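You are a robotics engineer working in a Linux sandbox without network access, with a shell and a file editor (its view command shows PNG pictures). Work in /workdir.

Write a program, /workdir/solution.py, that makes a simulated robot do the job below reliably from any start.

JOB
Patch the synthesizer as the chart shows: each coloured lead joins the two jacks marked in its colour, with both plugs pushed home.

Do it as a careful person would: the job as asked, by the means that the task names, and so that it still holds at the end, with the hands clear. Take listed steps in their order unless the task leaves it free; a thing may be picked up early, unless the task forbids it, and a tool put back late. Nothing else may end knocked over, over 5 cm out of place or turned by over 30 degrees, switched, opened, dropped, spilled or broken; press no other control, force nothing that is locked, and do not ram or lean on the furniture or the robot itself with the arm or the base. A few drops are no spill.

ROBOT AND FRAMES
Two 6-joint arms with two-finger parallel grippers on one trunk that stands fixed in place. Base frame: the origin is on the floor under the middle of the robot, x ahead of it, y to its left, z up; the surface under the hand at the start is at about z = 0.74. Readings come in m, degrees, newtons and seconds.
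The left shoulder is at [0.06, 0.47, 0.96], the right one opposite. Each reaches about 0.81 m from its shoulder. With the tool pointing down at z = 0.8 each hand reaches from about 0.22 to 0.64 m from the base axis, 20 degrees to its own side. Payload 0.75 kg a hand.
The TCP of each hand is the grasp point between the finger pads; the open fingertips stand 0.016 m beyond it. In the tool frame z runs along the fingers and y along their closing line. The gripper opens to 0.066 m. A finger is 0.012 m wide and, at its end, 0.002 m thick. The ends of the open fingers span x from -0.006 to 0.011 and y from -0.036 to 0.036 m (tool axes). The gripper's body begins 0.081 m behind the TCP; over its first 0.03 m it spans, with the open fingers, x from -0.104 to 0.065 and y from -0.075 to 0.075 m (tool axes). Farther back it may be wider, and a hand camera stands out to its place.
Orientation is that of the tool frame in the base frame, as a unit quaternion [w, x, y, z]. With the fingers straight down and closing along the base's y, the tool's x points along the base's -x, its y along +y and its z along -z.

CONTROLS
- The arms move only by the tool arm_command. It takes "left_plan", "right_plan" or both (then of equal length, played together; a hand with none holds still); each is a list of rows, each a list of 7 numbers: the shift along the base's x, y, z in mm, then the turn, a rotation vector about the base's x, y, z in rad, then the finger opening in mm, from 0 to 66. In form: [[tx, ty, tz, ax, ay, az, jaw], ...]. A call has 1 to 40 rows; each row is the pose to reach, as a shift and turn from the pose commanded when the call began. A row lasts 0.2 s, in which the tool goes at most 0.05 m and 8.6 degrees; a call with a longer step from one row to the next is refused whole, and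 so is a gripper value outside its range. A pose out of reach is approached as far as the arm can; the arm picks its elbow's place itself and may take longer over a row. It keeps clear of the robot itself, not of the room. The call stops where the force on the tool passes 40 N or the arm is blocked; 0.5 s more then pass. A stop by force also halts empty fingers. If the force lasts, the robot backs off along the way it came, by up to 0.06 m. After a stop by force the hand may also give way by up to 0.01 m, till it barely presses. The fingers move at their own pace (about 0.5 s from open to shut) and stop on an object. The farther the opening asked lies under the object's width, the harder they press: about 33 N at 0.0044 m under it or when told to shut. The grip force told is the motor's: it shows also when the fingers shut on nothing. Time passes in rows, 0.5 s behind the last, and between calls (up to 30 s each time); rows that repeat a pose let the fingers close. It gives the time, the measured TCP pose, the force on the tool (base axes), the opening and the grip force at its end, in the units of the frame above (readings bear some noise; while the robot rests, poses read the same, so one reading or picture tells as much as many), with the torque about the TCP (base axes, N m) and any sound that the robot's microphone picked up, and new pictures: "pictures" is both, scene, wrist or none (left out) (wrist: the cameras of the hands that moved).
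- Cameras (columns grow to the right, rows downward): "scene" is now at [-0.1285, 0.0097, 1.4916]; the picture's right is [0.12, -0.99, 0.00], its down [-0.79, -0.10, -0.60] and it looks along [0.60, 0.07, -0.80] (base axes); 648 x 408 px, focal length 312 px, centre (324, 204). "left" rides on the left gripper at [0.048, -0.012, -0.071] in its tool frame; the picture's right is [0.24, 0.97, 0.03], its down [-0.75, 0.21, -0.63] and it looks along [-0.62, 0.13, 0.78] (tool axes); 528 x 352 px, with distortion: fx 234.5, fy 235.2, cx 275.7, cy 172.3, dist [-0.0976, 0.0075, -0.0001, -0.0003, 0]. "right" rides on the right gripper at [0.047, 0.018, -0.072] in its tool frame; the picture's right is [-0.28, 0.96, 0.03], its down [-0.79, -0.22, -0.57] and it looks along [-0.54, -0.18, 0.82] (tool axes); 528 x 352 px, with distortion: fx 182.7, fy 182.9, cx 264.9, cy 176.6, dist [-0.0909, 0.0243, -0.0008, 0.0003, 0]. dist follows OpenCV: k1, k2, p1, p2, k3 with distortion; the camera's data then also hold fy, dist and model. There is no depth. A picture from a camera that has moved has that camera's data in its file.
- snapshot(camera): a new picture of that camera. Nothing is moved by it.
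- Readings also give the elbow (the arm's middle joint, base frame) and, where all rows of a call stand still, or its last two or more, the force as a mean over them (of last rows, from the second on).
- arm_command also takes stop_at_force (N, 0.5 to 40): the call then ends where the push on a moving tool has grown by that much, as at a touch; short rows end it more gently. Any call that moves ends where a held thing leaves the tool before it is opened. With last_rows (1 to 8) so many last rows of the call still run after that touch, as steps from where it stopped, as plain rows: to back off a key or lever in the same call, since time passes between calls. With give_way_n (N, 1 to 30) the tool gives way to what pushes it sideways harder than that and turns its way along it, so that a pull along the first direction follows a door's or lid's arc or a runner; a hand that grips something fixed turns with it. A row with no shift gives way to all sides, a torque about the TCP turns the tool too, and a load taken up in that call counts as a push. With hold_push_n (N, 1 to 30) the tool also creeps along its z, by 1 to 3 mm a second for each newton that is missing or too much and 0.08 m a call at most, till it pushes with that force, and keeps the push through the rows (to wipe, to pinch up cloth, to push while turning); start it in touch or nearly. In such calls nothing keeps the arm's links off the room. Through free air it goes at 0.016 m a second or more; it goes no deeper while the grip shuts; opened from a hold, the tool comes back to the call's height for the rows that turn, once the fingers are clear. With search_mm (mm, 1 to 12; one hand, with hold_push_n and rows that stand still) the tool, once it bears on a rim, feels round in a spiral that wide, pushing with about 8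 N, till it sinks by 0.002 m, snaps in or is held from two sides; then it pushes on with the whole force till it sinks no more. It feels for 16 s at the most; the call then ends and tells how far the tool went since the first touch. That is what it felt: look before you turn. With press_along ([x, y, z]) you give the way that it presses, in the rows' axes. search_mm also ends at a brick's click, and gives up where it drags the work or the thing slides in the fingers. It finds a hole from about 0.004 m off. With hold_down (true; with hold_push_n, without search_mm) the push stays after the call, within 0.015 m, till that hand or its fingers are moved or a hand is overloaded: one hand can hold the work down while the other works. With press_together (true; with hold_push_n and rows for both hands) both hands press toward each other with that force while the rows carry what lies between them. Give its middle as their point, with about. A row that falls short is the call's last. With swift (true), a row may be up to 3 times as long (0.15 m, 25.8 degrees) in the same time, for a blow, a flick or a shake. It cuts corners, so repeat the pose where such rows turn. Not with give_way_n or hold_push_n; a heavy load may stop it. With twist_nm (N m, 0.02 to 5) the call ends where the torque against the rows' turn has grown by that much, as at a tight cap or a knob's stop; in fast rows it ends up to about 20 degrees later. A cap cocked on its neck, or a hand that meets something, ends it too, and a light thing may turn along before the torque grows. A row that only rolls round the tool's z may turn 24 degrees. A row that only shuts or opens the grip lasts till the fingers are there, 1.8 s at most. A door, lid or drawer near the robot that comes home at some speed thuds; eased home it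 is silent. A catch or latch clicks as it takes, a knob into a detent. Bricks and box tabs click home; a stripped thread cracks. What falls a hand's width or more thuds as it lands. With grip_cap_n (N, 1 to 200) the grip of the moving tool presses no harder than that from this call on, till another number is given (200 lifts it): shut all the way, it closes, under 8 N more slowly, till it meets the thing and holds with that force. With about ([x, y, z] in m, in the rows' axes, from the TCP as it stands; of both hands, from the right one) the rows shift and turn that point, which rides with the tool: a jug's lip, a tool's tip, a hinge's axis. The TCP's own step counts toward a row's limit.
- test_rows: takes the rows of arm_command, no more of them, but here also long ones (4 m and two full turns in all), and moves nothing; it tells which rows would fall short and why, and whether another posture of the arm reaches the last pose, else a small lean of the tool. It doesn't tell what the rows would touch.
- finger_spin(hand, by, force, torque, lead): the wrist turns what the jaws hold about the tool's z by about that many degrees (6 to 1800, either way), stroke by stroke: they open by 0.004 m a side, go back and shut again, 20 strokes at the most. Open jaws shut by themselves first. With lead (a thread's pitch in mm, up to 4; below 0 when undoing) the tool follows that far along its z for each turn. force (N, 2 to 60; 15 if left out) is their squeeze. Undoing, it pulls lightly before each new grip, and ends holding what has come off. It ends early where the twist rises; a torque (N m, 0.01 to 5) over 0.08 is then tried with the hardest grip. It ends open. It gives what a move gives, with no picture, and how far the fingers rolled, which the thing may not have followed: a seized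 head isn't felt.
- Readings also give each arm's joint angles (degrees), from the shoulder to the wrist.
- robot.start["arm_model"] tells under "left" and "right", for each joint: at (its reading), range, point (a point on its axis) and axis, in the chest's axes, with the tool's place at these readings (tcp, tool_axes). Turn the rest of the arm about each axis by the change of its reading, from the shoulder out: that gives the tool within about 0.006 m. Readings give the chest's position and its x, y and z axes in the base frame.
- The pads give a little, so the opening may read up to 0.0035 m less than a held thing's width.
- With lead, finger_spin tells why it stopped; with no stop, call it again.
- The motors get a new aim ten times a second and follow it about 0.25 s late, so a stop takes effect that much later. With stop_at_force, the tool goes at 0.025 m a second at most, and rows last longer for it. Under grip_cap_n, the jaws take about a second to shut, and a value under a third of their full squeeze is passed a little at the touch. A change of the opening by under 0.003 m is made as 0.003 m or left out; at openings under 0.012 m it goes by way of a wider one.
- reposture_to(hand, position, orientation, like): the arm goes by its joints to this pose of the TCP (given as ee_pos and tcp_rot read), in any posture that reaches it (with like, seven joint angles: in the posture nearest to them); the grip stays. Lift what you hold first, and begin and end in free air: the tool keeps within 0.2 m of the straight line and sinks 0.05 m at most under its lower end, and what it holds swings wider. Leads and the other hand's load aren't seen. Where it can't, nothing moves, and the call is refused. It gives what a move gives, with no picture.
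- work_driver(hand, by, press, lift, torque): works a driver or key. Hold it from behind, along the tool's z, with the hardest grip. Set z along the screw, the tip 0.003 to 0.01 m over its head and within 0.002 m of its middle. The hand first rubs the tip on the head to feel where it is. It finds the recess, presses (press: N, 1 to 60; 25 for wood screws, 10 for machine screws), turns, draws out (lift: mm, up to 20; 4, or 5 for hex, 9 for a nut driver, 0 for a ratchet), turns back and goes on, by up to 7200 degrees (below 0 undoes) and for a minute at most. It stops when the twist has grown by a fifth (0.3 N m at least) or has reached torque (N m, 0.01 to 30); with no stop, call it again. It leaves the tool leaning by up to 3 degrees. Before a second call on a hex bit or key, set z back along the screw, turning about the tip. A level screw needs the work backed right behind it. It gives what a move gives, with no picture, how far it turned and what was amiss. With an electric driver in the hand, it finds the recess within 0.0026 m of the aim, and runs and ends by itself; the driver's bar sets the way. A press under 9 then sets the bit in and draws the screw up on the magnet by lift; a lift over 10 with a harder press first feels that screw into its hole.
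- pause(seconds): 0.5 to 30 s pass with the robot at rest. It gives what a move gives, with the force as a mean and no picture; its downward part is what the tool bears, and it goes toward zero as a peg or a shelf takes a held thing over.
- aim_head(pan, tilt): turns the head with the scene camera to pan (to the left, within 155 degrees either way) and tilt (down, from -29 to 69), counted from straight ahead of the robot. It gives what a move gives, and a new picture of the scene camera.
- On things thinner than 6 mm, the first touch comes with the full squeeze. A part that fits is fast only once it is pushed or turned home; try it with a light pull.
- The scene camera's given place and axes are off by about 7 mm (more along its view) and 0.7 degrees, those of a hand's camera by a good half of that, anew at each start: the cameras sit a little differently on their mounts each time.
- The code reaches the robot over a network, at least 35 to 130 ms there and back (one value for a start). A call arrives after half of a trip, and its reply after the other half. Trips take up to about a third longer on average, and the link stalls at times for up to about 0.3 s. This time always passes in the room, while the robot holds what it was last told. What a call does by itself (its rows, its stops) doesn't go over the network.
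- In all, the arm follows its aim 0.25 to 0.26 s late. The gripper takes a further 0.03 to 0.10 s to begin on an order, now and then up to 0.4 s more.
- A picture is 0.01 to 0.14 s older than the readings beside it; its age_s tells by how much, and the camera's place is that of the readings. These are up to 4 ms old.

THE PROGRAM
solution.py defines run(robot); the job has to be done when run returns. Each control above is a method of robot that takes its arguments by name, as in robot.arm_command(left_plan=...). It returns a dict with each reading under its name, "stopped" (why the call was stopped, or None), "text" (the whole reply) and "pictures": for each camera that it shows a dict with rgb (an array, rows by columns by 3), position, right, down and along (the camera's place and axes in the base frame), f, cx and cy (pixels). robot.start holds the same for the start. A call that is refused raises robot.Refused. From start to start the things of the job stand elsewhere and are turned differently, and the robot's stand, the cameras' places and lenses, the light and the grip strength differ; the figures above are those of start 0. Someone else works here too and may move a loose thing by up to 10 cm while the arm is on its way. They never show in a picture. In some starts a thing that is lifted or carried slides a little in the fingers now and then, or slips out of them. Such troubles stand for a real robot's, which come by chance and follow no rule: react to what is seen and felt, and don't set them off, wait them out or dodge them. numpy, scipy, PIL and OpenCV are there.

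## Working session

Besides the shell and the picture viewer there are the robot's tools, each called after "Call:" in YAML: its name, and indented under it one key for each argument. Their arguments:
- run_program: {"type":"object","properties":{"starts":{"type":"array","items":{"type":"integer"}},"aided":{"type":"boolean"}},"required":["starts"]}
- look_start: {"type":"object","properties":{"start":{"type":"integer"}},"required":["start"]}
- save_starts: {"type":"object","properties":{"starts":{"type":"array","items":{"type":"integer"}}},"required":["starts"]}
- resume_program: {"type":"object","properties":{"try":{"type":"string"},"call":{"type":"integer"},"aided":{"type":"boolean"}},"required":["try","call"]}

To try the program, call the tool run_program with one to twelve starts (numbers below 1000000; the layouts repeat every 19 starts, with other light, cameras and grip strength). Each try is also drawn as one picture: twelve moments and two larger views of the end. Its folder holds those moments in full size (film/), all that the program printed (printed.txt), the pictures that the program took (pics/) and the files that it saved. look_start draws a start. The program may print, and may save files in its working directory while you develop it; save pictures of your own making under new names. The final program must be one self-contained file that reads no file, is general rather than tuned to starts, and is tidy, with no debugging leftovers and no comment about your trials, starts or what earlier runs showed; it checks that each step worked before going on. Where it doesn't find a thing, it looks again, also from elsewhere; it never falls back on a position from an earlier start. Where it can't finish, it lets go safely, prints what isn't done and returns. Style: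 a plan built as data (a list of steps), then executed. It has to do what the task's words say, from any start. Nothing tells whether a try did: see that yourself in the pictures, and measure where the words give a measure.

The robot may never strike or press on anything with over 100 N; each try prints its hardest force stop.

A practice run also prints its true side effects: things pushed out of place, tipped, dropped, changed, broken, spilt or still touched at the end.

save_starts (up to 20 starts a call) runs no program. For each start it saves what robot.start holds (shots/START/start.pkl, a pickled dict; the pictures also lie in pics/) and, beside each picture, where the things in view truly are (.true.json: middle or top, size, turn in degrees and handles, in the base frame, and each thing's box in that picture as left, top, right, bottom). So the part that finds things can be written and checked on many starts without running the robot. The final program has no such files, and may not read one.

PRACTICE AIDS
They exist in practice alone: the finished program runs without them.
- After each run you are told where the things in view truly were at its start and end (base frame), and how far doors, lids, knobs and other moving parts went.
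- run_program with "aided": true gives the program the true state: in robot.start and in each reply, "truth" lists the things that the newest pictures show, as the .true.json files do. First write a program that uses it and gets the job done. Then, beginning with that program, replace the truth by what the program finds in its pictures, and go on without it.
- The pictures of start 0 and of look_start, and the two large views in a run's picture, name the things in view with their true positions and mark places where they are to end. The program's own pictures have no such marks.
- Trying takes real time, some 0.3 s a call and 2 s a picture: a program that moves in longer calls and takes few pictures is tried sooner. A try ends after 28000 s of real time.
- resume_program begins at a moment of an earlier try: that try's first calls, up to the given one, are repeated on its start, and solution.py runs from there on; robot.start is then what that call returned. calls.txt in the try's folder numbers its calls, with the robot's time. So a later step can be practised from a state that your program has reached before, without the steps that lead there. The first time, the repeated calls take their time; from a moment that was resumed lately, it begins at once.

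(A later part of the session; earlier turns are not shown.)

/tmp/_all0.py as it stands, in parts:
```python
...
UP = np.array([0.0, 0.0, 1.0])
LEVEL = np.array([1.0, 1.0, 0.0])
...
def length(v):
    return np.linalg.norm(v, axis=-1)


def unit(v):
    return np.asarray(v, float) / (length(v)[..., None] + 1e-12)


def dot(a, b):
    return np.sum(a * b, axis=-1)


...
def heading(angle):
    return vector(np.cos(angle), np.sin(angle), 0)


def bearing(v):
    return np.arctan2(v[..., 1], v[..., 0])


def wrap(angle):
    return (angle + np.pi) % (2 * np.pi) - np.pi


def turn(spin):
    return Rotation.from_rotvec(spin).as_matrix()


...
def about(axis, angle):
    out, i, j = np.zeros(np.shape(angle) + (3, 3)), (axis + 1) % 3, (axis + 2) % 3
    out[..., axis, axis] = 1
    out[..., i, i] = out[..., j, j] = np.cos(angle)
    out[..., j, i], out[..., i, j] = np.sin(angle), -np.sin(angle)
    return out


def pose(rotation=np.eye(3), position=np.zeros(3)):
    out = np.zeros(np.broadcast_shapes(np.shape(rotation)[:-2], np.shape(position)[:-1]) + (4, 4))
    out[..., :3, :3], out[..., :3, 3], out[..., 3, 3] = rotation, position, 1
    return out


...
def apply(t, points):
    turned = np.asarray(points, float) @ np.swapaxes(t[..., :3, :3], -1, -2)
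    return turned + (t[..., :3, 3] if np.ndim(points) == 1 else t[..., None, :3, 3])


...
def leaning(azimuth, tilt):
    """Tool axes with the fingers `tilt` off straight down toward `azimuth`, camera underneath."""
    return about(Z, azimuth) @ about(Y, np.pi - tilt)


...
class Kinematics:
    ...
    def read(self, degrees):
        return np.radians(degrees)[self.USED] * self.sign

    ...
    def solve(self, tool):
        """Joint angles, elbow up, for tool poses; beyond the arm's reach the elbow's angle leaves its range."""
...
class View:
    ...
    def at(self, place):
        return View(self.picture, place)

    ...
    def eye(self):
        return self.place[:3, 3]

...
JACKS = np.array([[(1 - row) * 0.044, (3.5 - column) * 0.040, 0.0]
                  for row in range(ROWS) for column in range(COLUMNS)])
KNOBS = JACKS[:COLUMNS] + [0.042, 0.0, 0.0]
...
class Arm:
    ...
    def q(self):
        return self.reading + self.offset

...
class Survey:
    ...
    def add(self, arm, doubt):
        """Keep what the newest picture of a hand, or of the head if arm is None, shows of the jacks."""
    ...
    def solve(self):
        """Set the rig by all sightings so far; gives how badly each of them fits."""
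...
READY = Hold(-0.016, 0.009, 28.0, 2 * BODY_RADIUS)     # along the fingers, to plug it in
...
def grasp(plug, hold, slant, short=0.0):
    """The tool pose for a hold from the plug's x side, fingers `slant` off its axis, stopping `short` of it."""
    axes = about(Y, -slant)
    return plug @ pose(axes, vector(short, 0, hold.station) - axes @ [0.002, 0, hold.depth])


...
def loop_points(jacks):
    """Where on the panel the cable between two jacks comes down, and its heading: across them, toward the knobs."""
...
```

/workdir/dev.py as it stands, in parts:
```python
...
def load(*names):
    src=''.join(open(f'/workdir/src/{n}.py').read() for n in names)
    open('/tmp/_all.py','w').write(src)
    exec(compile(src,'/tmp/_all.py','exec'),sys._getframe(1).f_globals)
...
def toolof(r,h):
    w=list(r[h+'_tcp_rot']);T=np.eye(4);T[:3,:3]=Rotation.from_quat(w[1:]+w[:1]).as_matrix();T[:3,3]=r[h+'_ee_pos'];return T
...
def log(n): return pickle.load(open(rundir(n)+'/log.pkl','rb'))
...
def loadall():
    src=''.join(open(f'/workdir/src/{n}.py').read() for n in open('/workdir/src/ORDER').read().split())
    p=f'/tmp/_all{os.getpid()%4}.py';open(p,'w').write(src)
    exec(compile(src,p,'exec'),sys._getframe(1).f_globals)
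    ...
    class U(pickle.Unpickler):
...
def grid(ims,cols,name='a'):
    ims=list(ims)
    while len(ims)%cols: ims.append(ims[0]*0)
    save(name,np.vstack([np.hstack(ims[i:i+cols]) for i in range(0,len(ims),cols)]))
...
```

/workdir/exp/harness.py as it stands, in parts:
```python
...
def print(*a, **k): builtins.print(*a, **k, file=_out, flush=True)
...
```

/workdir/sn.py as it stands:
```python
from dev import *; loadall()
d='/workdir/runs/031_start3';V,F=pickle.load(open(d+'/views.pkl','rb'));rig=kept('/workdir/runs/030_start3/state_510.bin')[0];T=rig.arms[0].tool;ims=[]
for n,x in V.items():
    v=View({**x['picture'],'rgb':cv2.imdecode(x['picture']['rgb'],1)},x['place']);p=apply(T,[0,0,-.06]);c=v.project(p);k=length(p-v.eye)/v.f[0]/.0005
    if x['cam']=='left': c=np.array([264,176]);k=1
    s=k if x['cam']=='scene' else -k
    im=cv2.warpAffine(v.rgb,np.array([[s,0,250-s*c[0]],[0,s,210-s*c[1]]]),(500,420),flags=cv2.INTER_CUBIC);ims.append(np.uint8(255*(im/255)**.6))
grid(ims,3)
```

View /workdir/v/a.png

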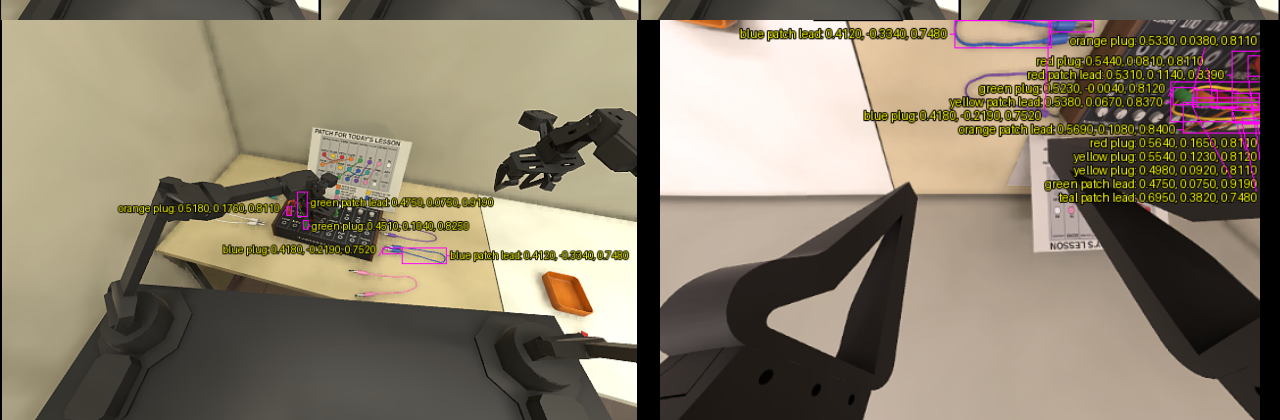

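```bash
cd /workdir && sed -i 's/;k=1$/;k=1./' sn.py && python sn.py
```

```text
(no output)
```

View /workdir/v/a.png

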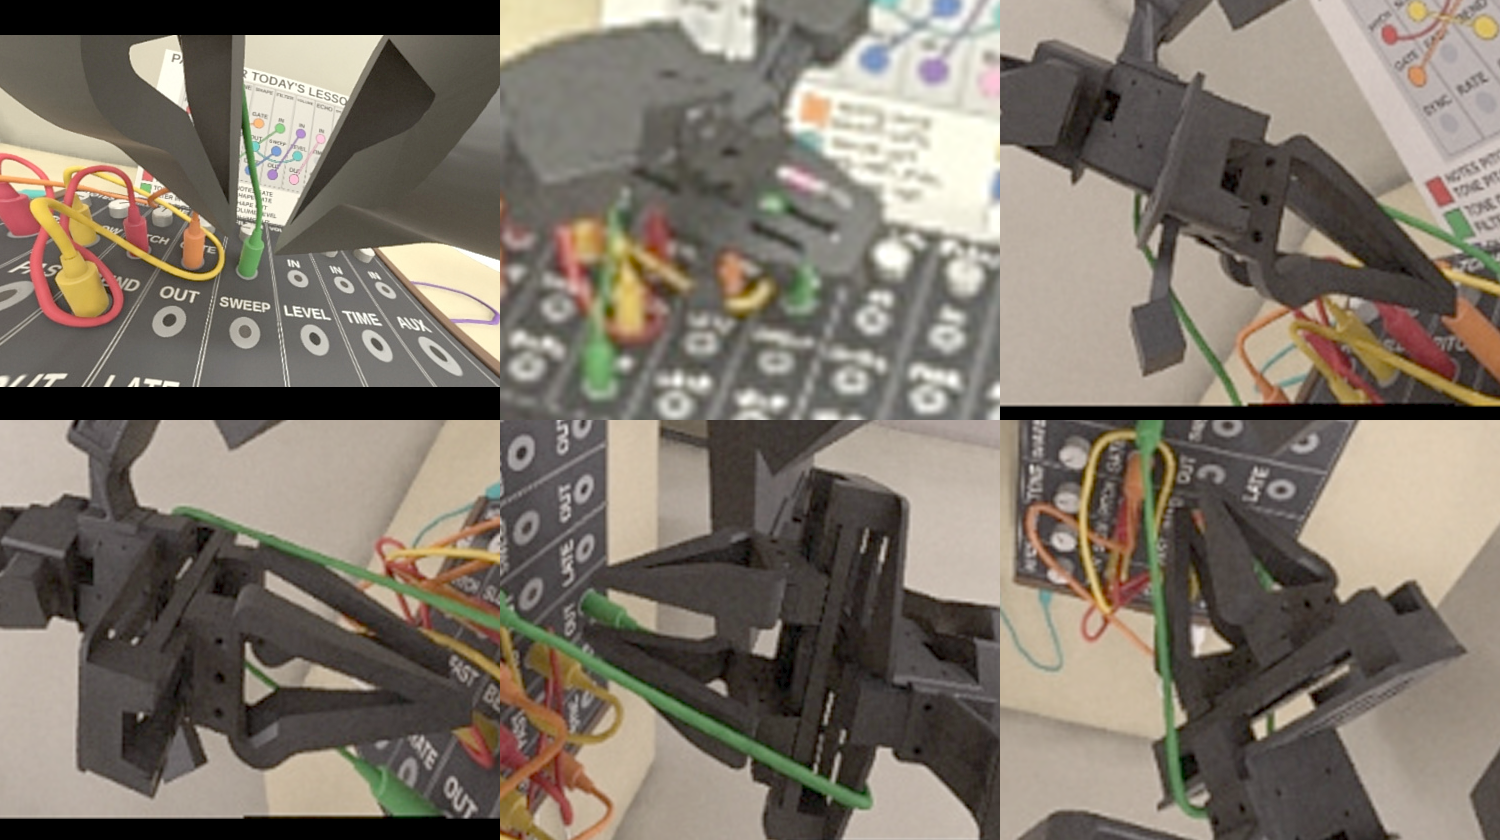

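```bash
cd /workdir && which gcc cc g++ clang tcc rustc go; nproc; free -g | head -2; pip list 2>/dev/null | head -30; sed -n 1,30p src/panel.py; python - <<'E'
import json,glob
f=sorted(glob.glob('/workdir/shots/3/pics/*scene*.true.json')+glob.glob('/workdir/shots/3/*scene*.true.json'));print(f)
t=json.load(open(f[0]));t=t if isinstance(t,list) else t.get('things',t);print(t[:3])
E
```

```text
2
               total        used        free      shared  buff/cache   available
Mem:               3           0           3           0           0           3


# The synthesizer's own frame: origin amid the jacks on the panel's face, x toward the knobs, y to the left.
# Its measures are nominal; the size factor of this one is found with its place.
COLUMNS, ROWS = 8, 3
JACKS = np.array([[(1 - row) * 0.044, (3.5 - column) * 0.040, 0.0]
                  for row in range(ROWS) for column in range(COLUMNS)])
KNOBS = JACKS[:COLUMNS] + [0.042, 0.0, 0.0]
RING_INNER, RING_OUTER = 0.0036, 0.0082
CASE_FRONT, CASE_BACK, CASE_SIDE, CASE_HEIGHT = -0.070, 0.123, 0.178, 0.058
ROUGH_TABLE = 0.745


def grey(rgb):
    return cv2.cvtColor(rgb, cv2.COLOR_RGB2GRAY).astype(np.float32)


def ring_shade(radius, soft):
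    return (np.clip((radius - RING_INNER) / soft + 0.5, 0, 1) * np.clip((RING_OUTER - radius) / soft + 0.5, 0, 1))


def panel_shade(points):
    """How bright the synthesizer and the table round it look from above, at points of its frame."""
    x, y = points[..., 0], points[..., 1]
    out = np.where((x > CASE_FRONT - 0.035) & (x < CASE_BACK) & (np.abs(y) < CASE_SIDE), 0.0, 0.7)
    for jack in JACKS:
        out += 0.9 * ring_shade(np.hypot(x - jack[0], y - jack[1]), 0.002)
        out += 0.5 * ((np.abs(x - jack[0] - 0.016) < 0.004) & (np.abs(y - jack[1]) < 0.013))
    for knob in KNOBS:
        out += np.hypot((x - knob[0] - 0.01) / 1.5, y - knob[1]) < 0.009
['/workdir/shots/3/pics/000_scene.true.json']
[{'name': 'red patch lead', 'centre': [0.265, -0.342, 0.748], 'corners': [[0.225, -0.393, 0.747], [0.331, -0.311, 0.752], [0.316, -0.269, 0.752], [0.208, -0.375, 0.747]], 'top_z': 0.752, 'box': [434, 254, 479, 293]}, {'name': 'red plug', 'centre': [0.336, -0.243, 0.752], 'size': [0.014, 0.014, 0.07], 'yaw': -24.0, 'tilt': 90, 'foot_top_z': [0.745, 0.76], 'box': [415, 243, 434, 257]}, {'name': 'red plug', 'centre': [0.358, -0.292, 0.752], 'size': [0.014, 0.014, 0.07], 'yaw': -55.0, 'tilt': 90, 'foot_top_z': [0.744, 0.76], 'box': [432, 238, 447, 255]}]which: no gcc in (/usr/local/sbin:/usr/local/bin:/usr/sbin:/usr/bin:/sbin:/bin)
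which: no cc in (/usr/local/sbin:/usr/local/bin:/usr/sbin:/usr/bin:/sbin:/bin)
which: no g++ in (/usr/local/sbin:/usr/local/bin:/usr/sbin:/usr/bin:/sbin:/bin)
which: no clang in (/usr/local/sbin:/usr/local/bin:/usr/sbin:/usr/bin:/sbin:/bin)
which: no tcc in (/usr/local/sbin:/usr/local/bin:/usr/sbin:/usr/bin:/sbin:/bin)
which: no rustc in (/usr/local/sbin:/usr/local/bin:/usr/sbin:/usr/bin:/sbin:/bin)
which: no go in (/usr/local/sbin:/usr/local/bin:/usr/sbin:/usr/bin:/sbin:/bin)
```

```bash
cd /workdir; python tw.py 29 | awk 'NR<=9 || (NR>=18 && NR<=25)'; python - <<'E'
from dev import *; loadall()
for run,n in(('030_start3',510),('030_start0',478),('030_start0',480),('030_start0',345),('030_start3',399),('030_start3',476)):
    L={n:r for n,_,_,r in pickle.load(open('/workdir/runs/%s/log.pkl'%run,'rb'))};r=L[n];T=toolof(r,'left');F=np.array(r['left_force'])@T[:3,:3];M=np.array(r['left_moment'])@T[:3,:3]
    print(run,n,F.round(),M.round(2),[round(float(length(M-np.cross(p,F))),2) for p in([0,.04,-.115],[0,-.04,-.115],[-.06,0,-.13],[.04,-.012,-.09])])
E
```

```text
0 l red 0 2 a0  -35 b0   37 d   54 a1  -56 b1   92 f   -5   -4 psi  -94 twist  362
0 l ora 8 3 a0  -41 b0   28 d   18 a1  -48 b1   97 f   15   -1 psi  -74 twist  274
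0 l yel 1 10 a0  -42 b0   31 d    6 a1  -46 b1   96 f  -51  -52 psi -142 twist  263
0 l gre 18 4 a0  -42 b0   21 d  -14 a1  -54 b1   98 f   43   -9 psi  -46 twist  188
0 l blu 19 12 a0  -41 b0   39 d   46 a1  -40 b1  104 f   38   10 psi  -46 twist  298
0 l pur 20 5 a0  -38 b0   37 d   67 a1  -49 b1   98 f   32  -10 psi  -29 twist  286
0 l tea 11 13 a0  -42 b0   31 d    9 a1  -43 b1  103 f   -5  -12 psi  -94 twist  261
0 r pin 6 21 a0   41 b0  -25 d  -15 a1   64 b1  -85 f   43   55 psi  151 twist -317
0 r whi 7 22 a0   29 b0  -31 d  -49 a1   61 b1  -87 f   41   58 psi  151 twist -389
5 l red 0 2 a0  -25 b0  101 d   44 a1  -47 b1   99 f   15   14 psi  -76 twist  290
5 l ora 8 3 a0  -33 b0  111 d   22 a1  -41 b1  106 f   34   24 psi  -56 twist  217
5 l yel 1 10 a0  -32 b0   97 d   37 a1  -52 b1   98 f  -20  -30 psi -124 twist  292
5 r gre 4 18 a0   16 b0  -99 d  -60 a1   60 b1  -89 f   59   60 psi  152 twist -338
5 r blu 12 19 a0   35 b0  -97 d  -58 a1   40 b1 -108 f   61   60 psi  152 twist -316
5 r pur 5 20 a0   29 b0  -99 d  -37 a1   64 b1  -84 f   78   78 psi  169 twist -276
5 r tea 13 11 a0   17 b0  -95 d  -69 a1   98 b1  -42 f   28   24 psi  104 twist -322
5 r pin 6 21 a0   36 b0 -101 d  -34 a1   34 b1 -109 f   79   79 psi  169 twist -255
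030_start3 510 [-21. -11.  23.] [ 0.08 -0.06  0.03] [2.59, 3.43, 4.44, 1.8]
030_start0 478 [-7.  9. 12.] [-0.22  0.42  0.06] [1.78, 0.88, 1.91, 0.94]
030_start0 480 [ 3.  9. 29.] [ 0.54  1.13 -0.47] [2.28, 1.73, 0.71, 2.71]
030_start0 345 [-7.  3.  6.] [-0.   -0.12  0.06] [1.11, 0.99, 1.44, 0.56]
030_start3 399 [-9.  5.  5.] [ 0.02 -0.08 -0.03] [1.32, 1.15, 1.6, 0.75]
030_start3 476 [-7. -1.  4.] [-0.08 -0.08 -0.06] [0.98, 0.97, 1.27, 0.59]
```

```bash
cd /workdir && cat > rod.py <<'E'
import os; os.environ['OPENBLAS_NUM_THREADS']='1'
from dev import *; loadall(); import copy
N,H=22,0.0148;I3=np.eye(3);D=np.radians
def hat(v): return np.cross(I3,v[...,None,:])
def expm(v):
    a=length(v)[...,None,None]+1e-12;K=hat(v)/a;return I3+np.sin(a)*K+(1-np.cos(a))*(K@K)
def logm(R):
    v=np.stack([R[...,2,1]-R[...,1,2],R[...,0,2]-R[...,2,0],R[...,1,0]-R[...,0,1]],-1)/2;s=length(v)+1e-12
    return v*(np.arctan2(s,(np.trace(R,axis1=-1,axis2=-2)-1)/2)/s)[...,None]
BALLS=np.array([(x,s*y,z,r) for x,y,z,r in[(2,8,6,9),(0,10,-6,12),(-1,13,-20,17),(-4,19,-45,27),(-4,19,-70,30),(0,18,-100,32),(0,54,-100,27)] for s in(1,-1)]+[(49,-12,-72,14),(40,-12,-90,12),(-45,0,-125,18),(-82,0,-110,25),(0,0,-135,32)])/1000
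MX=np.maximum.outer(np.arange(N),np.arange(N));FAR=np.abs(np.subtract.outer(np.arange(N),np.arange(N)))>2
class Rod:
    def __init__(s,B,a0,seed=0,lg=(.042,.056),kf=(8,20),rest=(.3,1)):
        g=np.random.default_rng(seed);s.B=B;s.k=(g.uniform(*lg,B)**3/H)[:,None,None];s.tau=g.uniform(*kf,B)[:,None,None]*H
        u=np.exp(-.5*((np.arange(N+1)-N/2-g.normal(size=(B,1)))*H/g.uniform(.02,.045,(B,1)))**2)
        s.rest=(u/u.sum(1,keepdims=True)*np.pi*g.uniform(*rest,(B,1)))[...,None]*heading(g.uniform(0,7,B))[:,None]
        s.A=np.array([0,0,.42,0,0,a0]);ang=np.pi-4*np.arctan(np.exp(-(np.arange(N)+.5)*H/.025))
        s.R=np.tile(about(Z,a0)@about(Y,ang),(B,1,1,1));s.mf=np.zeros((B,N+1,3));s.ff=np.zeros((B,N,3));s.th=None;s.RB=None;s.hand=False;s.obst=np.zeros((0,4));s.p=s.nodes()
        s.A[3:5]=.2*heading(a0+np.pi/2)[:2]
        for _ in range(60): s.step()
        R=s.R[:,-1];s.RB=expm(np.cross(R[...,2],-UP))@R;s.E=np.r_[s.p[:,-1].mean(0),0,0,0];s.off=s.p[:,-1]-s.E[:3];s.hd=0
    def nodes(s): return s.A[:3]+H*np.cumsum(s.R[...,2],1)
    def step(s):
        B=s.B;p=s.nodes();RA=turn(s.A[3:6]*LEVEL)@about(Z,s.A[5]);free=s.RB is None
        if not free: L=turn(s.E[3:6]*LEVEL)
        F=np.concatenate([np.tile(RA,(B,1,1,1)),s.R,(s.R[:,-1] if free else L@about(Z,s.E[5])@s.RB)[:,None]],1)
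        th=logm(F[:,:-1].swapaxes(-1,-2)@F[:,1:])
        if s.th is not None: s.mf+=4*(th-s.th);s.mf*=np.minimum(1,s.tau/(length(s.mf)[...,None]+1e-12))
        s.th=th;M=(F[:,:-1]@(s.k*((th-s.rest)*[1,1,.8]+s.mf))[...,None])[...,0]
        f=np.zeros((B,N,3));f[...,2]=-H;W=np.tile(I3*.15,(B,N,1,1))
        if free: f[:,-1,2]-=.2;M[:,-1]=0
        else:
            s.off*=.95;f[:,-1]+=300*(s.E[:3]+s.off-p[:,-1]);W[:,-1]+=300*I3
            n=np.maximum(.003-p[...,2],0)*30;f[...,2]+=n;s.ff-=5*(p-s.p)*LEVEL;s.ff*=np.minimum(1,.7*n/(length(s.ff)+1e-12))[...,None];f+=s.ff;W+=(p[...,2]<.0035)[...,None,None]*np.diag([3,3,30])
            ob=[s.obst,[[*(s.A[:3]-RA[:,2]*d),.010] for d in(.016,.03)],[[*(s.E[:3]-L[:,2]*d),r] for d,r in((.016,.01),(.03,.01),(.044,.008),(.056,.008))]]
            if s.hand: T=grasp(pose(L@leaning(s.E[5]+s.hd,0),s.E[:3]-L[:,2]*.038),READY,.42);ob.append(np.c_[apply(T,BALLS[:,:3]),BALLS[:,3]])
            ob=np.vstack(ob)
            for q,rr,kk in((np.broadcast_to(ob[:,:3],(B,len(ob),3)),np.tile(ob[:,3],(N,1)),30),(p,FAR*.012,30)):
                d2=dot(p,p)[...,None]+dot(q,q)[:,None]-2*p@q.swapaxes(1,2);b,i,j=np.nonzero((d2<rr**2)&(rr>0));d=p[b,i]-q[b,j];u=unit(d)
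                np.add.at(f,(b,i),kk*u*(rr[i,j]-length(d))[:,None]);np.add.at(W,(b,i),kk*(1+(q is p))*u[:,None]*u[...,None]+3*I3)
        s.p=p;S=np.cumsum(f[:,::-1],1)[:,::-1];t=s.R[...,2];g=M[:,1:]-M[:,:-1]+H*np.cross(t,S)
        C=np.cumsum(W[:,::-1],1)[:,::-1];K=hat(t)*H;U=K.swapaxes(-1,-2).reshape(B,3*N,3)@(C@K).transpose(0,2,1,3).reshape(B,3,3*N)
        Hs=np.where(UPPER,U,U.swapaxes(1,2))+4*s.k*(LAPF if free else LAP);Hs[:,DI,DI]+=np.repeat(H*np.maximum(dot(S,t),0),3,1)
        dx=np.linalg.solve(Hs,g.reshape(B,-1,1)).reshape(B,N,3);dx*=np.minimum(1,.25/(length(dx).max(1)+1e-12))[:,None,None];s.R=expm(dx)@s.R
    def move(s,E,A=None,settle=12):
        E0,A0=s.E.copy(),s.A.copy();E=np.array(E,float);A=A0 if A is None else np.array(A,float);w=[1,1,1,.06,.06,.05,];n=int(max(length((E-E0)*w),length((A-A0)*w))/.0016)+1
        for i in range(1,n+1+settle): u=min(1,i/n);s.E=E0+u*(E-E0);s.A=A0+u*(A-A0);s.step()
LAP=np.kron(2*np.eye(N)-np.eye(N,k=1)-np.eye(N,k=-1),I3);LAPF=LAP.copy();LAPF[-3:,-3:]=I3*1.01;UPPER=np.kron(np.triu(np.ones((N,N))),np.ones((3,3)))>0;DI=np.arange(3*N)
def prefix(a0,b0,f1,B=40,wait=(-.04,-.14,.17),meet=(-.13,0,.18),**k):
    r=Rod(B,D(a0),**k);r.move([*wait,0,0,D(60-b0)],[0,0,.16,0,0,D(f1)]);r.move(r.E,[0,0,.038,0,0,D(f1)]);r.move([*meet,0,0,D(97-b0)]);r.hd=D(-48)-r.E[5];r.hand=True;return r
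def finish(r,jack,f2,ways):
    r=copy.deepcopy(r);jack=np.r_[jack,0]
    for place,lean,side,hd in ways: r.move([*place,*(lean*heading(side+np.pi/2))[:2],hd-r.hd])
    for z in(.108,.058): r.move([*jack[:2],z,0,0,D(f2)-r.hd])
    p=r.p;m=(p[:,1:]+p[:,:-1])/2;q=np.hstack([p,m]);r.near=np.where(q[...,2]<.02,length((q-jack)*LEVEL),1).min(1)
    r.move([*jack[:2],.038,0,0,r.E[5]]);r.high=r.p[...,2].max(1);r.hand=False;r.move(r.E,settle=40);r.jack=jack;return r
def draw(r,lab):
    im=np.full((250,250,3),255,np.uint8);P=lambda p:np.int32(np.stack([125-(p[...,1]-r.jack[1]/2)*850,140-(p[...,0]-r.jack[0]/2)*850],-1))
    for p,n,h in zip(r.p,r.near,r.high): cv2.polylines(im,[P(p)],False,(220,0,0) if n<.014 else (0,160,0) if h>.12 else (90,90,200),1,cv2.LINE_AA)
    cv2.circle(im,tuple(P(np.zeros(3)).tolist()),6,(0,0,0),-1);cv2.circle(im,tuple(P(r.jack).tolist()),6,(0,0,0),2);cv2.putText(im,lab+' n%d h%d'%((r.near<.014).sum(),(r.high>.12).sum()),(3,12),0,.4,(0,0,0));return im
E
cat > r1.py <<'E'
from rod import *; from multiprocessing import Pool; import time
CASES={'red':((0,-.085),0,-5,-5),'gre':((.092,-.084),45,43,-10),'Rpur':((-.092,-.042),-65,-50,-55)}
def job(a):
    name,wind=a;jack,side,f1,f2=CASES[name];s=D(side);J=np.r_[jack,0];h=heading(s)
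    r=prefix(-103,45,.5*side-50) if wind else prefix(-40,35,f1)
    old=[(J/2+.04*h+UP*.2,.3,s,(s+D(f2))/2),(J+.03*h+UP*.157,0,s,D(f2))]
    new=[(.04*h+UP*.29,0,s,D(f2)),(J/2+.11*h+UP*.22,.3,s,(s+D(f2))/2),(J+.07*h+UP*.15,0,s,D(f2))]
    return [draw(finish(r,jack,f2,w),'%s w%d %s'%(name,wind,n)) for n,w in(('old',old),('new',new))]
t=time.time();grid(sum(Pool(2).map(job,[(n,w) for n in CASES for w in(0,1)]),[]),4);print(time.time()-t)
E
python r1.py
```

```text
12.039408683776855
```

View /workdir/v/a.png

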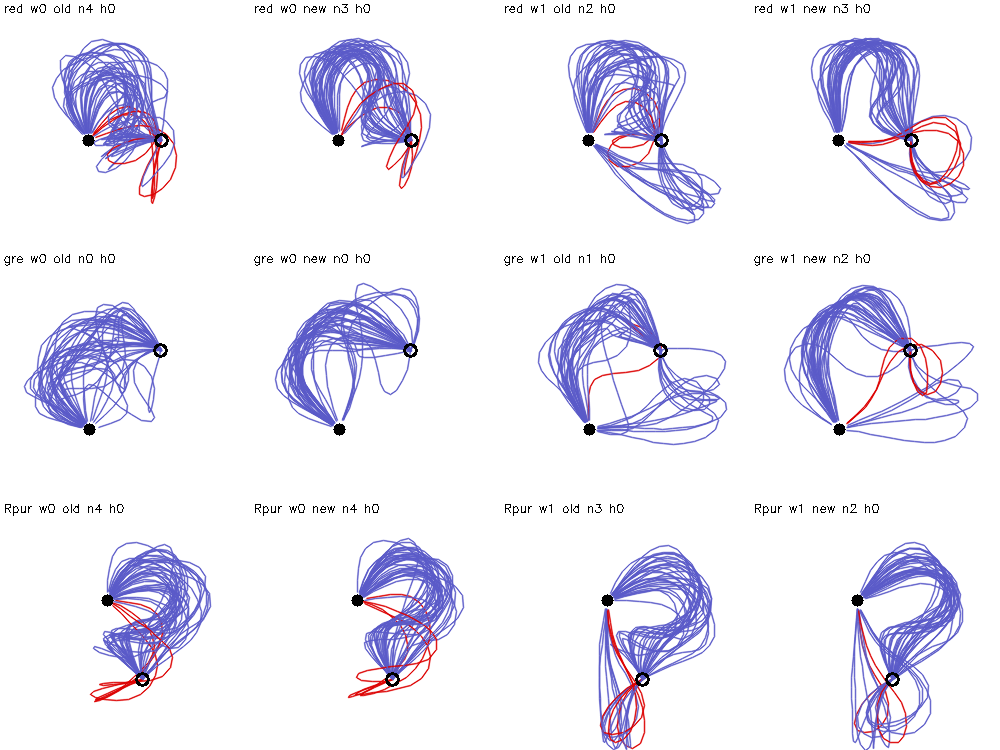

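```bash
cd /workdir && cat > r2.py <<'E'
from rod import *; from multiprocessing import Pool; import time
CASES={'red':((0,-.085),0,-5,-5),'yel':((-.046,-.042),-48,-50,-50),'gre':((.092,-.084),45,43,-10),'Rpur':((-.092,-.042),-65,-50,-55)}
def bad(r,s):
    u=unit(r.jack);n=np.cross(UP,u);n*=np.sign(dot(n,heading(s)));return (dot(r.p,n).min(1)<-.025)
def ways(J,s,f2):
    h=heading(s);m=(s+f2)/2;u=unit(J)
    return {'old':[(J/2+.04*h+UP*.2,.3,s,m),(J+.03*h+UP*.157,0,s,f2)],
     'hi':[(.04*h+UP*.29,0,s,f2),(J/2+.11*h+UP*.22,.3,s,m),(J+.07*h+UP*.15,0,s,f2)],
     'midlow':[(J/2+.06*h+UP*.24,0,s,m),(J/2+.08*h+UP*.14,0,s,m)],
     'anclow':[(.04*h+UP*.25,0,s,m),(.07*h+UP*.14,0,s,m)],
     'beyond':[(.05*h-.04*u+UP*.25,0,s,m),(.09*h-.04*u+UP*.15,0,s,m),(J+.06*h+UP*.14,0,s,f2)],
     'far15':[(J/2+.06*h+UP*.25,0,s,m),(J/2+.15*h+UP*.18,0,s,m),(J+.07*h+UP*.13,0,s,f2)],
     'around':[(J*1.7-.03*h+UP*.17,0,s,f2),(J*1.5+.09*h+UP*.16,0,s,m),(J/2+.1*h+UP*.14,0,s,m)],
     'leanlow':[(J/2+.05*h+UP*.22,.3,s,m),(J+.06*h+UP*.12,.5,s,m),(J+.032*h+UP*.08,.5,s,f2),(J+UP*.08,0,s,f2)],
     'turn+':[(J/2+.06*h+UP*.24,0,s,m+.9),(J/2+.07*h+UP*.14,0,s,m+.9)],
     'turn-':[(J/2+.06*h+UP*.24,0,s,m-.9),(J/2+.07*h+UP*.14,0,s,m-.9)]}
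def job(a):
    name,wind=a;jack,side,f1,f2=CASES[name];s=D(side);J=np.r_[jack,0]
    r=prefix(*[(-40,35,f1),(-65,60,.5*side-35),(-103,70,.5*side-50)][wind],B=60);out=[]
    for n,w in ways(J,s,D(f2)).items(): q=finish(r,jack,f2,w);out.append((bad(q,s).sum(),(q.near<.014).sum(),(q.high>.12).sum()))
    return out
if __name__=='__main__':
    t=time.time();jobs=[(n,w) for n in CASES for w in(0,1,2)];R=Pool(2).map(job,jobs);print(' '*7,*['%9s'%n for n in ways(np.ones(3),0,0)])
    for j,o in zip(jobs,R): print('%5s %d'%j,*['%9s'%('%d/%d/%d'%x) for x in o])
    print(time.time()-t)
E
python r2.py
```

```text
              old        hi    midlow    anclow    beyond     far15    around   leanlow     turn+     turn-
  red 0    16/9/0    10/4/0    10/4/0    11/5/0    13/0/0    10/4/0    10/5/0    10/6/0    10/4/0     9/4/0
  red 1     7/7/0     6/1/0     6/1/0     9/3/0     9/0/0     6/2/0     6/6/0     6/6/0     6/1/0     6/0/0
  red 2    13/3/0    13/3/0    13/2/0    15/3/0     8/0/0    13/2/0    13/2/0    13/4/0    13/3/0    13/2/0
  yel 0    12/4/0    11/5/0    10/4/0    10/4/0    10/0/0    11/5/0    10/4/0    11/1/0    11/2/0     7/4/0
  yel 1     9/2/0     9/2/0    10/3/0     9/2/0     9/3/0     9/3/0     9/3/0     9/0/0     8/0/0     7/0/0
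  yel 2    19/3/0    19/1/0    19/1/0    19/4/0    18/2/0    19/1/0    19/4/0    19/3/0    19/1/0    19/3/0
  gre 0     8/0/0     3/1/0     5/1/0     8/0/0     3/0/0     2/1/0     5/3/0     8/2/0     6/3/0     3/0/0
  gre 1     7/1/0     5/2/0     6/3/0    15/0/0     3/0/0     3/4/0     5/2/0     7/2/0     5/4/0     5/2/0
  gre 2    12/0/0    11/3/0    11/3/0    10/0/0     6/3/0     7/4/0    10/6/0    12/1/0    11/5/0     7/3/0
 Rpur 0   14/10/0    11/6/0    11/5/0    10/4/0    11/4/0    11/5/0     9/4/0    12/6/0    10/6/0     9/4/0
 Rpur 1    10/7/0    10/4/0    10/3/0    10/2/0    10/3/0    10/4/0     7/3/0    10/5/0     9/3/0    10/1/0
 Rpur 2    19/6/0    19/6/0    19/4/0    19/2/0    19/4/0    19/7/0    19/5/0    19/7/0    19/4/0    19/3/0
150.4884238243103
```

```bash
cd /workdir && cat > r3.py <<'E'
from r2 import *
jack,side,f1,f2=CASES['red'];J=np.r_[jack,0]
for w in[(-40,35,f1),(-103,70,-50)]:
    r0=Rod(60,D(w[0]));a=np.degrees(wrap(bearing(r0.p[:,5]-r0.A[:3])-D(w[0])))
    r=prefix(*w,B=60);q=finish(r,jack,f2,ways(J,0,D(f2))['hi']);b=bad(q,0)
    T=np.c_[a,np.degrees(bearing(r.p[:,3]-r.A[:3])),np.degrees(bearing(r.p[:,-5]-r.E[:3])),np.degrees(r.th[...,2].sum(1)),np.degrees(q.th[...,2].sum(1)),np.degrees(bearing(q.p[:,3]-q.A[:3])),np.degrees(bearing(q.p[:,-5]-q.E[:3]))].round().astype(int)
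    print(T[b].T);print(T[~b][:14].T)
E
python r3.py
```

```text
[[  -2    0    2    0   -1    3    1   -1   -1    1]
 [-169 -133 -120 -137 -161 -103 -143 -152 -156 -127]
 [-171   82   70  111 -167   54   87 -172 -167   63]
 [  13  -63  -52  -51   34  -67  -86   31   45  -90]
 [  69  163  135  180  111  123  125  165  169  136]
 [-108  -28  -21  -42  -97  -12  -60  -73  -68  -17]
 [-166  178  162 -178 -164  146  170 -154 -160  159]]
[[   1   -1    2   -4    3    1   -4    1   -2   -5   -1    1   -1    0]
 [ -98 -151 -110  -25 -117  -59  -52  -60  -37  -35  -45  -66  -42  -60]
 [  27 -143   45  -19   47    8  -10   -7  -12  -20    0    4   -6    2]
 [-119   87 -125 -245 -116 -143 -179 -216 -205 -252  -75 -168 -192 -145]
 [ -30  254   21 -107   17  -79 -111 -101 -118 -106 -182  -84 -114  -93]
 [  13  -58   -5   42   -2   30   31   26   39   27   29   26   38   29]
 [  67  -77   82   35   82   54   38   42   34   36   -1   50   37   43]]
[[  -2   -1   -4   -5   -1   -1   -1   -1   -3   -2   -1   -1   -2]
 [ 175 -171  173  171 -175  178  174  177  169 -177 -167 -172  171]
 [ 128  137  155  146  175  140 -172  141  149  164  133  123  160]
 [  18   65   79   52  110   41  117   55   52   95   61   51   73]
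 [ 136  276  147  123  274  186  133  230   85  259  260  267   83]
 [-115  -74 -122 -125  -83 -108 -123 -103 -128  -93  -85  -82 -132]
 [-167 -161 -166 -172 -156 -161 -143 -172 -158 -165 -158 -166 -155]]
[[   1    0    2    3    1   -4    1   -2    2    1    0   -1    0    2]
 [ -94 -124  -87  -97  -55  -71  -64  -56 -123  -65 -126  -50  -63  -91]
 [ -20   33  -17  -10  -28  -42  -35  -42   19  -33   45  -36  -37  -12]
 [ -97    0 -116  -85 -128 -164 -177 -191  -24 -147    1 -171 -138  -67]
 [ -38   47  -22   -5  -55  -88  -75  -78   73  -67   74  -69  -71   -5]
 [  -3   -9   -2   -2   15    7    5   12  -12    7   -4   15    8    4]
 [  28   57   38   42   15   -2   10    2   74   12   62    6    4   33]]
```

```bash
cd /workdir && cat > r4.py <<'E'
from r2 import *
MEET=[(-.13,0,.18),(-.17,0,.2),(-.2,0,.15),(-.13,.04,.23),(-.13,0,.25),(-.08,0,.27),(-.13,-.04,.23)]
def job(a):
    name,wind,wait=a;jack,side,f1,f2=CASES[name];s=D(side);J=np.r_[jack,0];out=[]
    for meet in MEET:
        r=prefix(*[(-40,35,f1),(-65,60,.5*side-35),(-103,70,.5*side-50)][wind],B=60,meet=meet,wait=[(-.04,-.14,.17),(-.04,-.2,.14)][wait])
        q=finish(r,jack,f2,ways(J,s,D(f2))['beyond']);out.append((bad(q,s).sum(),(q.near<.014).sum(),(np.abs(bearing(r.p[:,-5]-r.E[:3]))>1).sum()))
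    return out
jobs=[(n,w,k) for n in('red','Rpur') for w in(0,1,2) for k in(0,1)];R=Pool(2).map(job,jobs)
for j,o in zip(jobs,R): print('%5s %d %d'%j,*['%9s'%('%d/%d/%d'%x) for x in o])
E
python r4.py
```

```text
  red 0 0   13/0/10    18/1/8    19/0/6   15/1/11   18/2/16   12/2/19   12/2/15
  red 0 1   22/1/15   23/1/11    23/2/6   23/5/18   23/5/22   21/4/27   23/5/22
  red 1 0     9/0/6     5/1/6     6/2/5     2/0/8     7/0/8     7/1/9     7/0/8
  red 1 1   14/2/10    10/1/8    12/0/6    8/1/10   12/0/12   11/1/13   10/0/12
  red 2 0    8/0/13   10/0/13    8/0/13    9/0/13    8/0/13   12/1/14   10/1/13
  red 2 1   15/0/20   13/0/19   11/0/19   11/0/20   13/1/21   20/0/22   18/0/21
 Rpur 0 0   11/4/14   10/4/10     9/4/6   13/6/15   15/6/16   15/4/20   14/5/16
 Rpur 0 1   21/6/21   17/7/17    10/4/7   21/8/21   24/9/24   25/6/26   23/8/24
 Rpur 1 0   10/3/11     8/4/7     6/2/6    10/5/9   10/5/10   10/4/11   10/3/10
 Rpur 1 1   15/6/16   14/5/13   11/3/10   16/5/16   17/5/17   17/6/17   16/6/17
 Rpur 2 0   19/4/22   20/5/21   21/6/21   19/4/21   20/5/22   20/4/23   20/4/22
 Rpur 2 1   23/9/25   22/7/22   22/8/22   24/8/24   24/9/25  25/11/27   25/9/26
```

```bash
cd /workdir && cat > r5.py <<'E'
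from r2 import *
WAIT=[(-.04,-.14,.17),(-.1,-.12,.17),(-.13,-.13,.16),(-.15,-.09,.18),(-.1,-.1,.23),(-.04,-.12,.24),(-.16,-.03,.2)]
def job(a):
    name,a0,b0,f1=a;jack,side,_,f2=CASES[name];s=D(side);J=np.r_[jack,0];out=[]
    for wait in WAIT:
        r=prefix(a0,b0,f1,B=60,meet=(-.16,0,.19),wait=wait)
        q=finish(r,jack,f2,ways(J,s,D(f2))['beyond']);out.append((bad(q,s).sum(),(q.near<.014).sum(),(np.abs(bearing(r.p[:,-5]-r.E[:3]))>1).sum()))
    return out
jobs=[(n,*w) for n in('red','Rpur') for w in((-40,35,-5),(-40,35,-45),(-40,75,-45),(-70,75,-45),(-40,100,-45))];R=Pool(2).map(job,jobs)
for j,o in zip(jobs,R): print('%5s %4d %3d %3d'%j,*['%9s'%('%d/%d/%d'%x) for x in o])
E
python r5.py
```

```text
  red  -40  35  -5   19/2/10    13/2/3    14/2/3    12/0/2    11/1/3    12/1/5     6/0/1
  red  -40  35 -45   12/1/11    10/1/6    13/2/5     8/1/2     8/0/3     8/1/9    10/0/1
  red  -40  75 -45     5/0/6     5/0/3     6/0/2     4/1/0     2/0/3     4/0/6     4/0/0
  red  -70  75 -45     6/0/6     5/0/5     6/1/5     4/0/2     2/0/5     4/0/6     3/0/3
  red  -40 100 -45     4/0/5     5/0/2     4/0/2     4/0/1     1/0/4     3/0/5     3/0/2
 Rpur  -40  35  -5   10/3/10     4/2/3     4/2/3     4/2/2     5/2/3     5/2/5     1/1/1
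 Rpur  -40  35 -45   10/4/11     7/3/6     6/3/5     4/2/2     5/3/3     6/3/9     1/1/1
 Rpur  -40  75 -45     6/2/6     3/2/3     2/1/2     0/0/0     2/1/3     5/2/6     0/0/0
 Rpur  -70  75 -45     6/2/6     5/2/5     5/2/5     2/1/2     5/2/5     5/3/6     0/0/3
 Rpur  -40 100 -45     5/2/5     2/1/2     2/1/2     0/0/1     1/0/4     5/2/5     0/0/2
```

```bash
cd /workdir && python - <<'E'
s=open('rod.py').read()
s=s.replace("            ob=np.vstack(ob)","            if s.first is not None: T=grasp(pose(RA@leaning(0,0),s.A[:3]-RA[:,2]*.038+s.first),READY,.42);ob.append(np.c_[apply(T,BALLS[:,:3]),BALLS[:,3]])\n            ob=np.vstack(ob)")
s=s.replace("s.hand=False;s.obst","s.first=None;s.hand=False;s.obst")
s=s.replace("r=Rod(B,D(a0),**k);r.move([*wait,0,0,D(60-b0)],[0,0,.16,0,0,D(f1)]);r.move(r.E,[0,0,.038,0,0,D(f1)]);",
"""r=Rod(B,D(a0),**k);r.first=np.zeros(3);r.move([*wait,0,0,D(60-b0)],[0,0,.16,0,0,D(f1)]);r.move(r.E,[0,0,.038,0,0,D(f1)])
    for u in np.linspace(0,1,40): r.first=u*(UP*.075-.025*heading(D(f1)));r.step()
    o=r.first
    for u in np.linspace(0,1,100): r.first=o+u*(meet-UP*.038-.06*heading(D(-48))-o);r.step()
    r.hook=np.abs(r.pull)>5;r.first=None;""")
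s=s.replace("s.p=p;S=","s.pull=300*length(s.E[:3]-p[:,-1]) if not free else 0;s.p=p;S=")
open('rod.py','w').write(s)
E
cat > r5.py <<'E'
from r2 import *
WAIT=[(-.04,-.14,.17),(-.13,-.13,.16),(-.15,-.09,.18),(-.15,-.09,.22),(-.1,-.1,.23),(-.18,-.09,.16),(-.17,-.04,.19)]
def job(a):
    name,a0,b0,f1=a;jack,side,_,f2=CASES[name];s=D(side);J=np.r_[jack,0];out=[]
    for wait in WAIT:
        r=prefix(a0,b0,f1,B=80,meet=(-.16,0,.19),wait=wait,seed=1)
        q=finish(r,jack,f2,ways(J,s,D(f2))['beyond']);out.append((bad(q,s).sum(),(q.near<.014).sum(),r.hook.sum()))
    return out
jobs=[(n,*w) for n in('red','Rpur') for w in((-40,80,-10),(-40,80,-45),(-40,80,-70),(-40,50,-45))];R=Pool(2).map(job,jobs)
for j,o in zip(jobs,R): print('%5s %4d %3d %3d'%j,*['%9s'%('%d/%d/%d'%x) for x in o])
E
time python r5.py
```

```text
  red  -40  80 -10     4/2/0     4/1/0     1/0/0     3/1/0     0/0/0     4/1/0     0/0/0
  red  -40  80 -45     6/0/0    10/0/0     6/2/0     4/1/0     3/0/0     8/3/0     4/0/0
  red  -40  80 -70     5/0/0     5/0/0     3/0/0     3/1/0     2/0/0     5/0/0     5/0/0
  red  -40  50 -45     9/0/0    10/1/0    10/0/0     8/0/0     9/1/0    12/1/0    11/1/0
 Rpur  -40  80 -10     3/2/0     0/0/0     0/0/0     0/0/0     1/0/0     0/0/0     0/0/0
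 Rpur  -40  80 -45     3/2/0     1/1/0     0/0/0     0/0/0     1/1/0     0/0/0     0/0/0
 Rpur  -40  80 -70     4/1/0     1/0/0     0/0/0     0/0/0     1/1/0     0/0/0     0/0/0
 Rpur  -40  50 -45     5/1/0     2/0/0     1/1/0     1/0/0     1/0/0     1/0/0     1/1/0
real	3m14.316s
user	4m40.731s
sys	1m44.518s
```

```bash
cd /workdir && grep -n "place = home" src_029/seat.py; cat > r6.py <<'E'
from r2 import *
def job(a):
    name,arm,skew=a;pts,side=loop_points(PAIRS[name]);M=np.array([1,arm,1]);JJ=JACKS*1.05*M
    i,j=sorted(PAIRS[name],key=lambda k:dot(JACKS[k],heading(side-arm*np.pi/2)));s=(side+skew)*arm;J=JJ[j]-JJ[i];f2=np.clip(np.degrees(s)*.7-15,-65,0)
    r=prefix(-40,80,-35+.3*np.degrees(s),B=50,meet=(-.16,0,.19),wait=(-.13,-.09,.2),seed=2);r.obst=np.array([[*(k*1.05*M-JJ[i]+UP*z),.011] for k in KNOBS for z in(0,.011)])
    q=finish(r,J[:2],f2,ways(J,s,D(f2))['beyond']);im=draw(q,'%s %d %.1f'%(name,arm,skew));p=np.hstack([q.p,(q.p[:,1:]+q.p[:,:-1])/2])
    for k,x in enumerate(JJ-JJ[i]):
        c=(int(125-(x[1]-J[1]/2)*850),int(140-(x[0]-J[0]/2)*850));n=(np.where(p[...,2]<.035,length((p-x)*LEVEL),1).min(1)<.01).sum();cv2.circle(im,c,4,(0,150,0),1)
        if n and k not in(i,j): cv2.putText(im,str(n),c,0,.55,(200,0,0),2)
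    return im
grid(Pool(2).map(job,[(n,a,k) for n,a in(('red',1),('orange',1),('yellow',1),('green',1),('blue',1),('purple',1),('teal',1),('teal',-1),('purple',-1)) for k in(0,.6)]),6)
E
python r6.py
```

```text
159:    place = home[:3, 3] + [-0.08, 0.12 * helper.side, 0.14]
```

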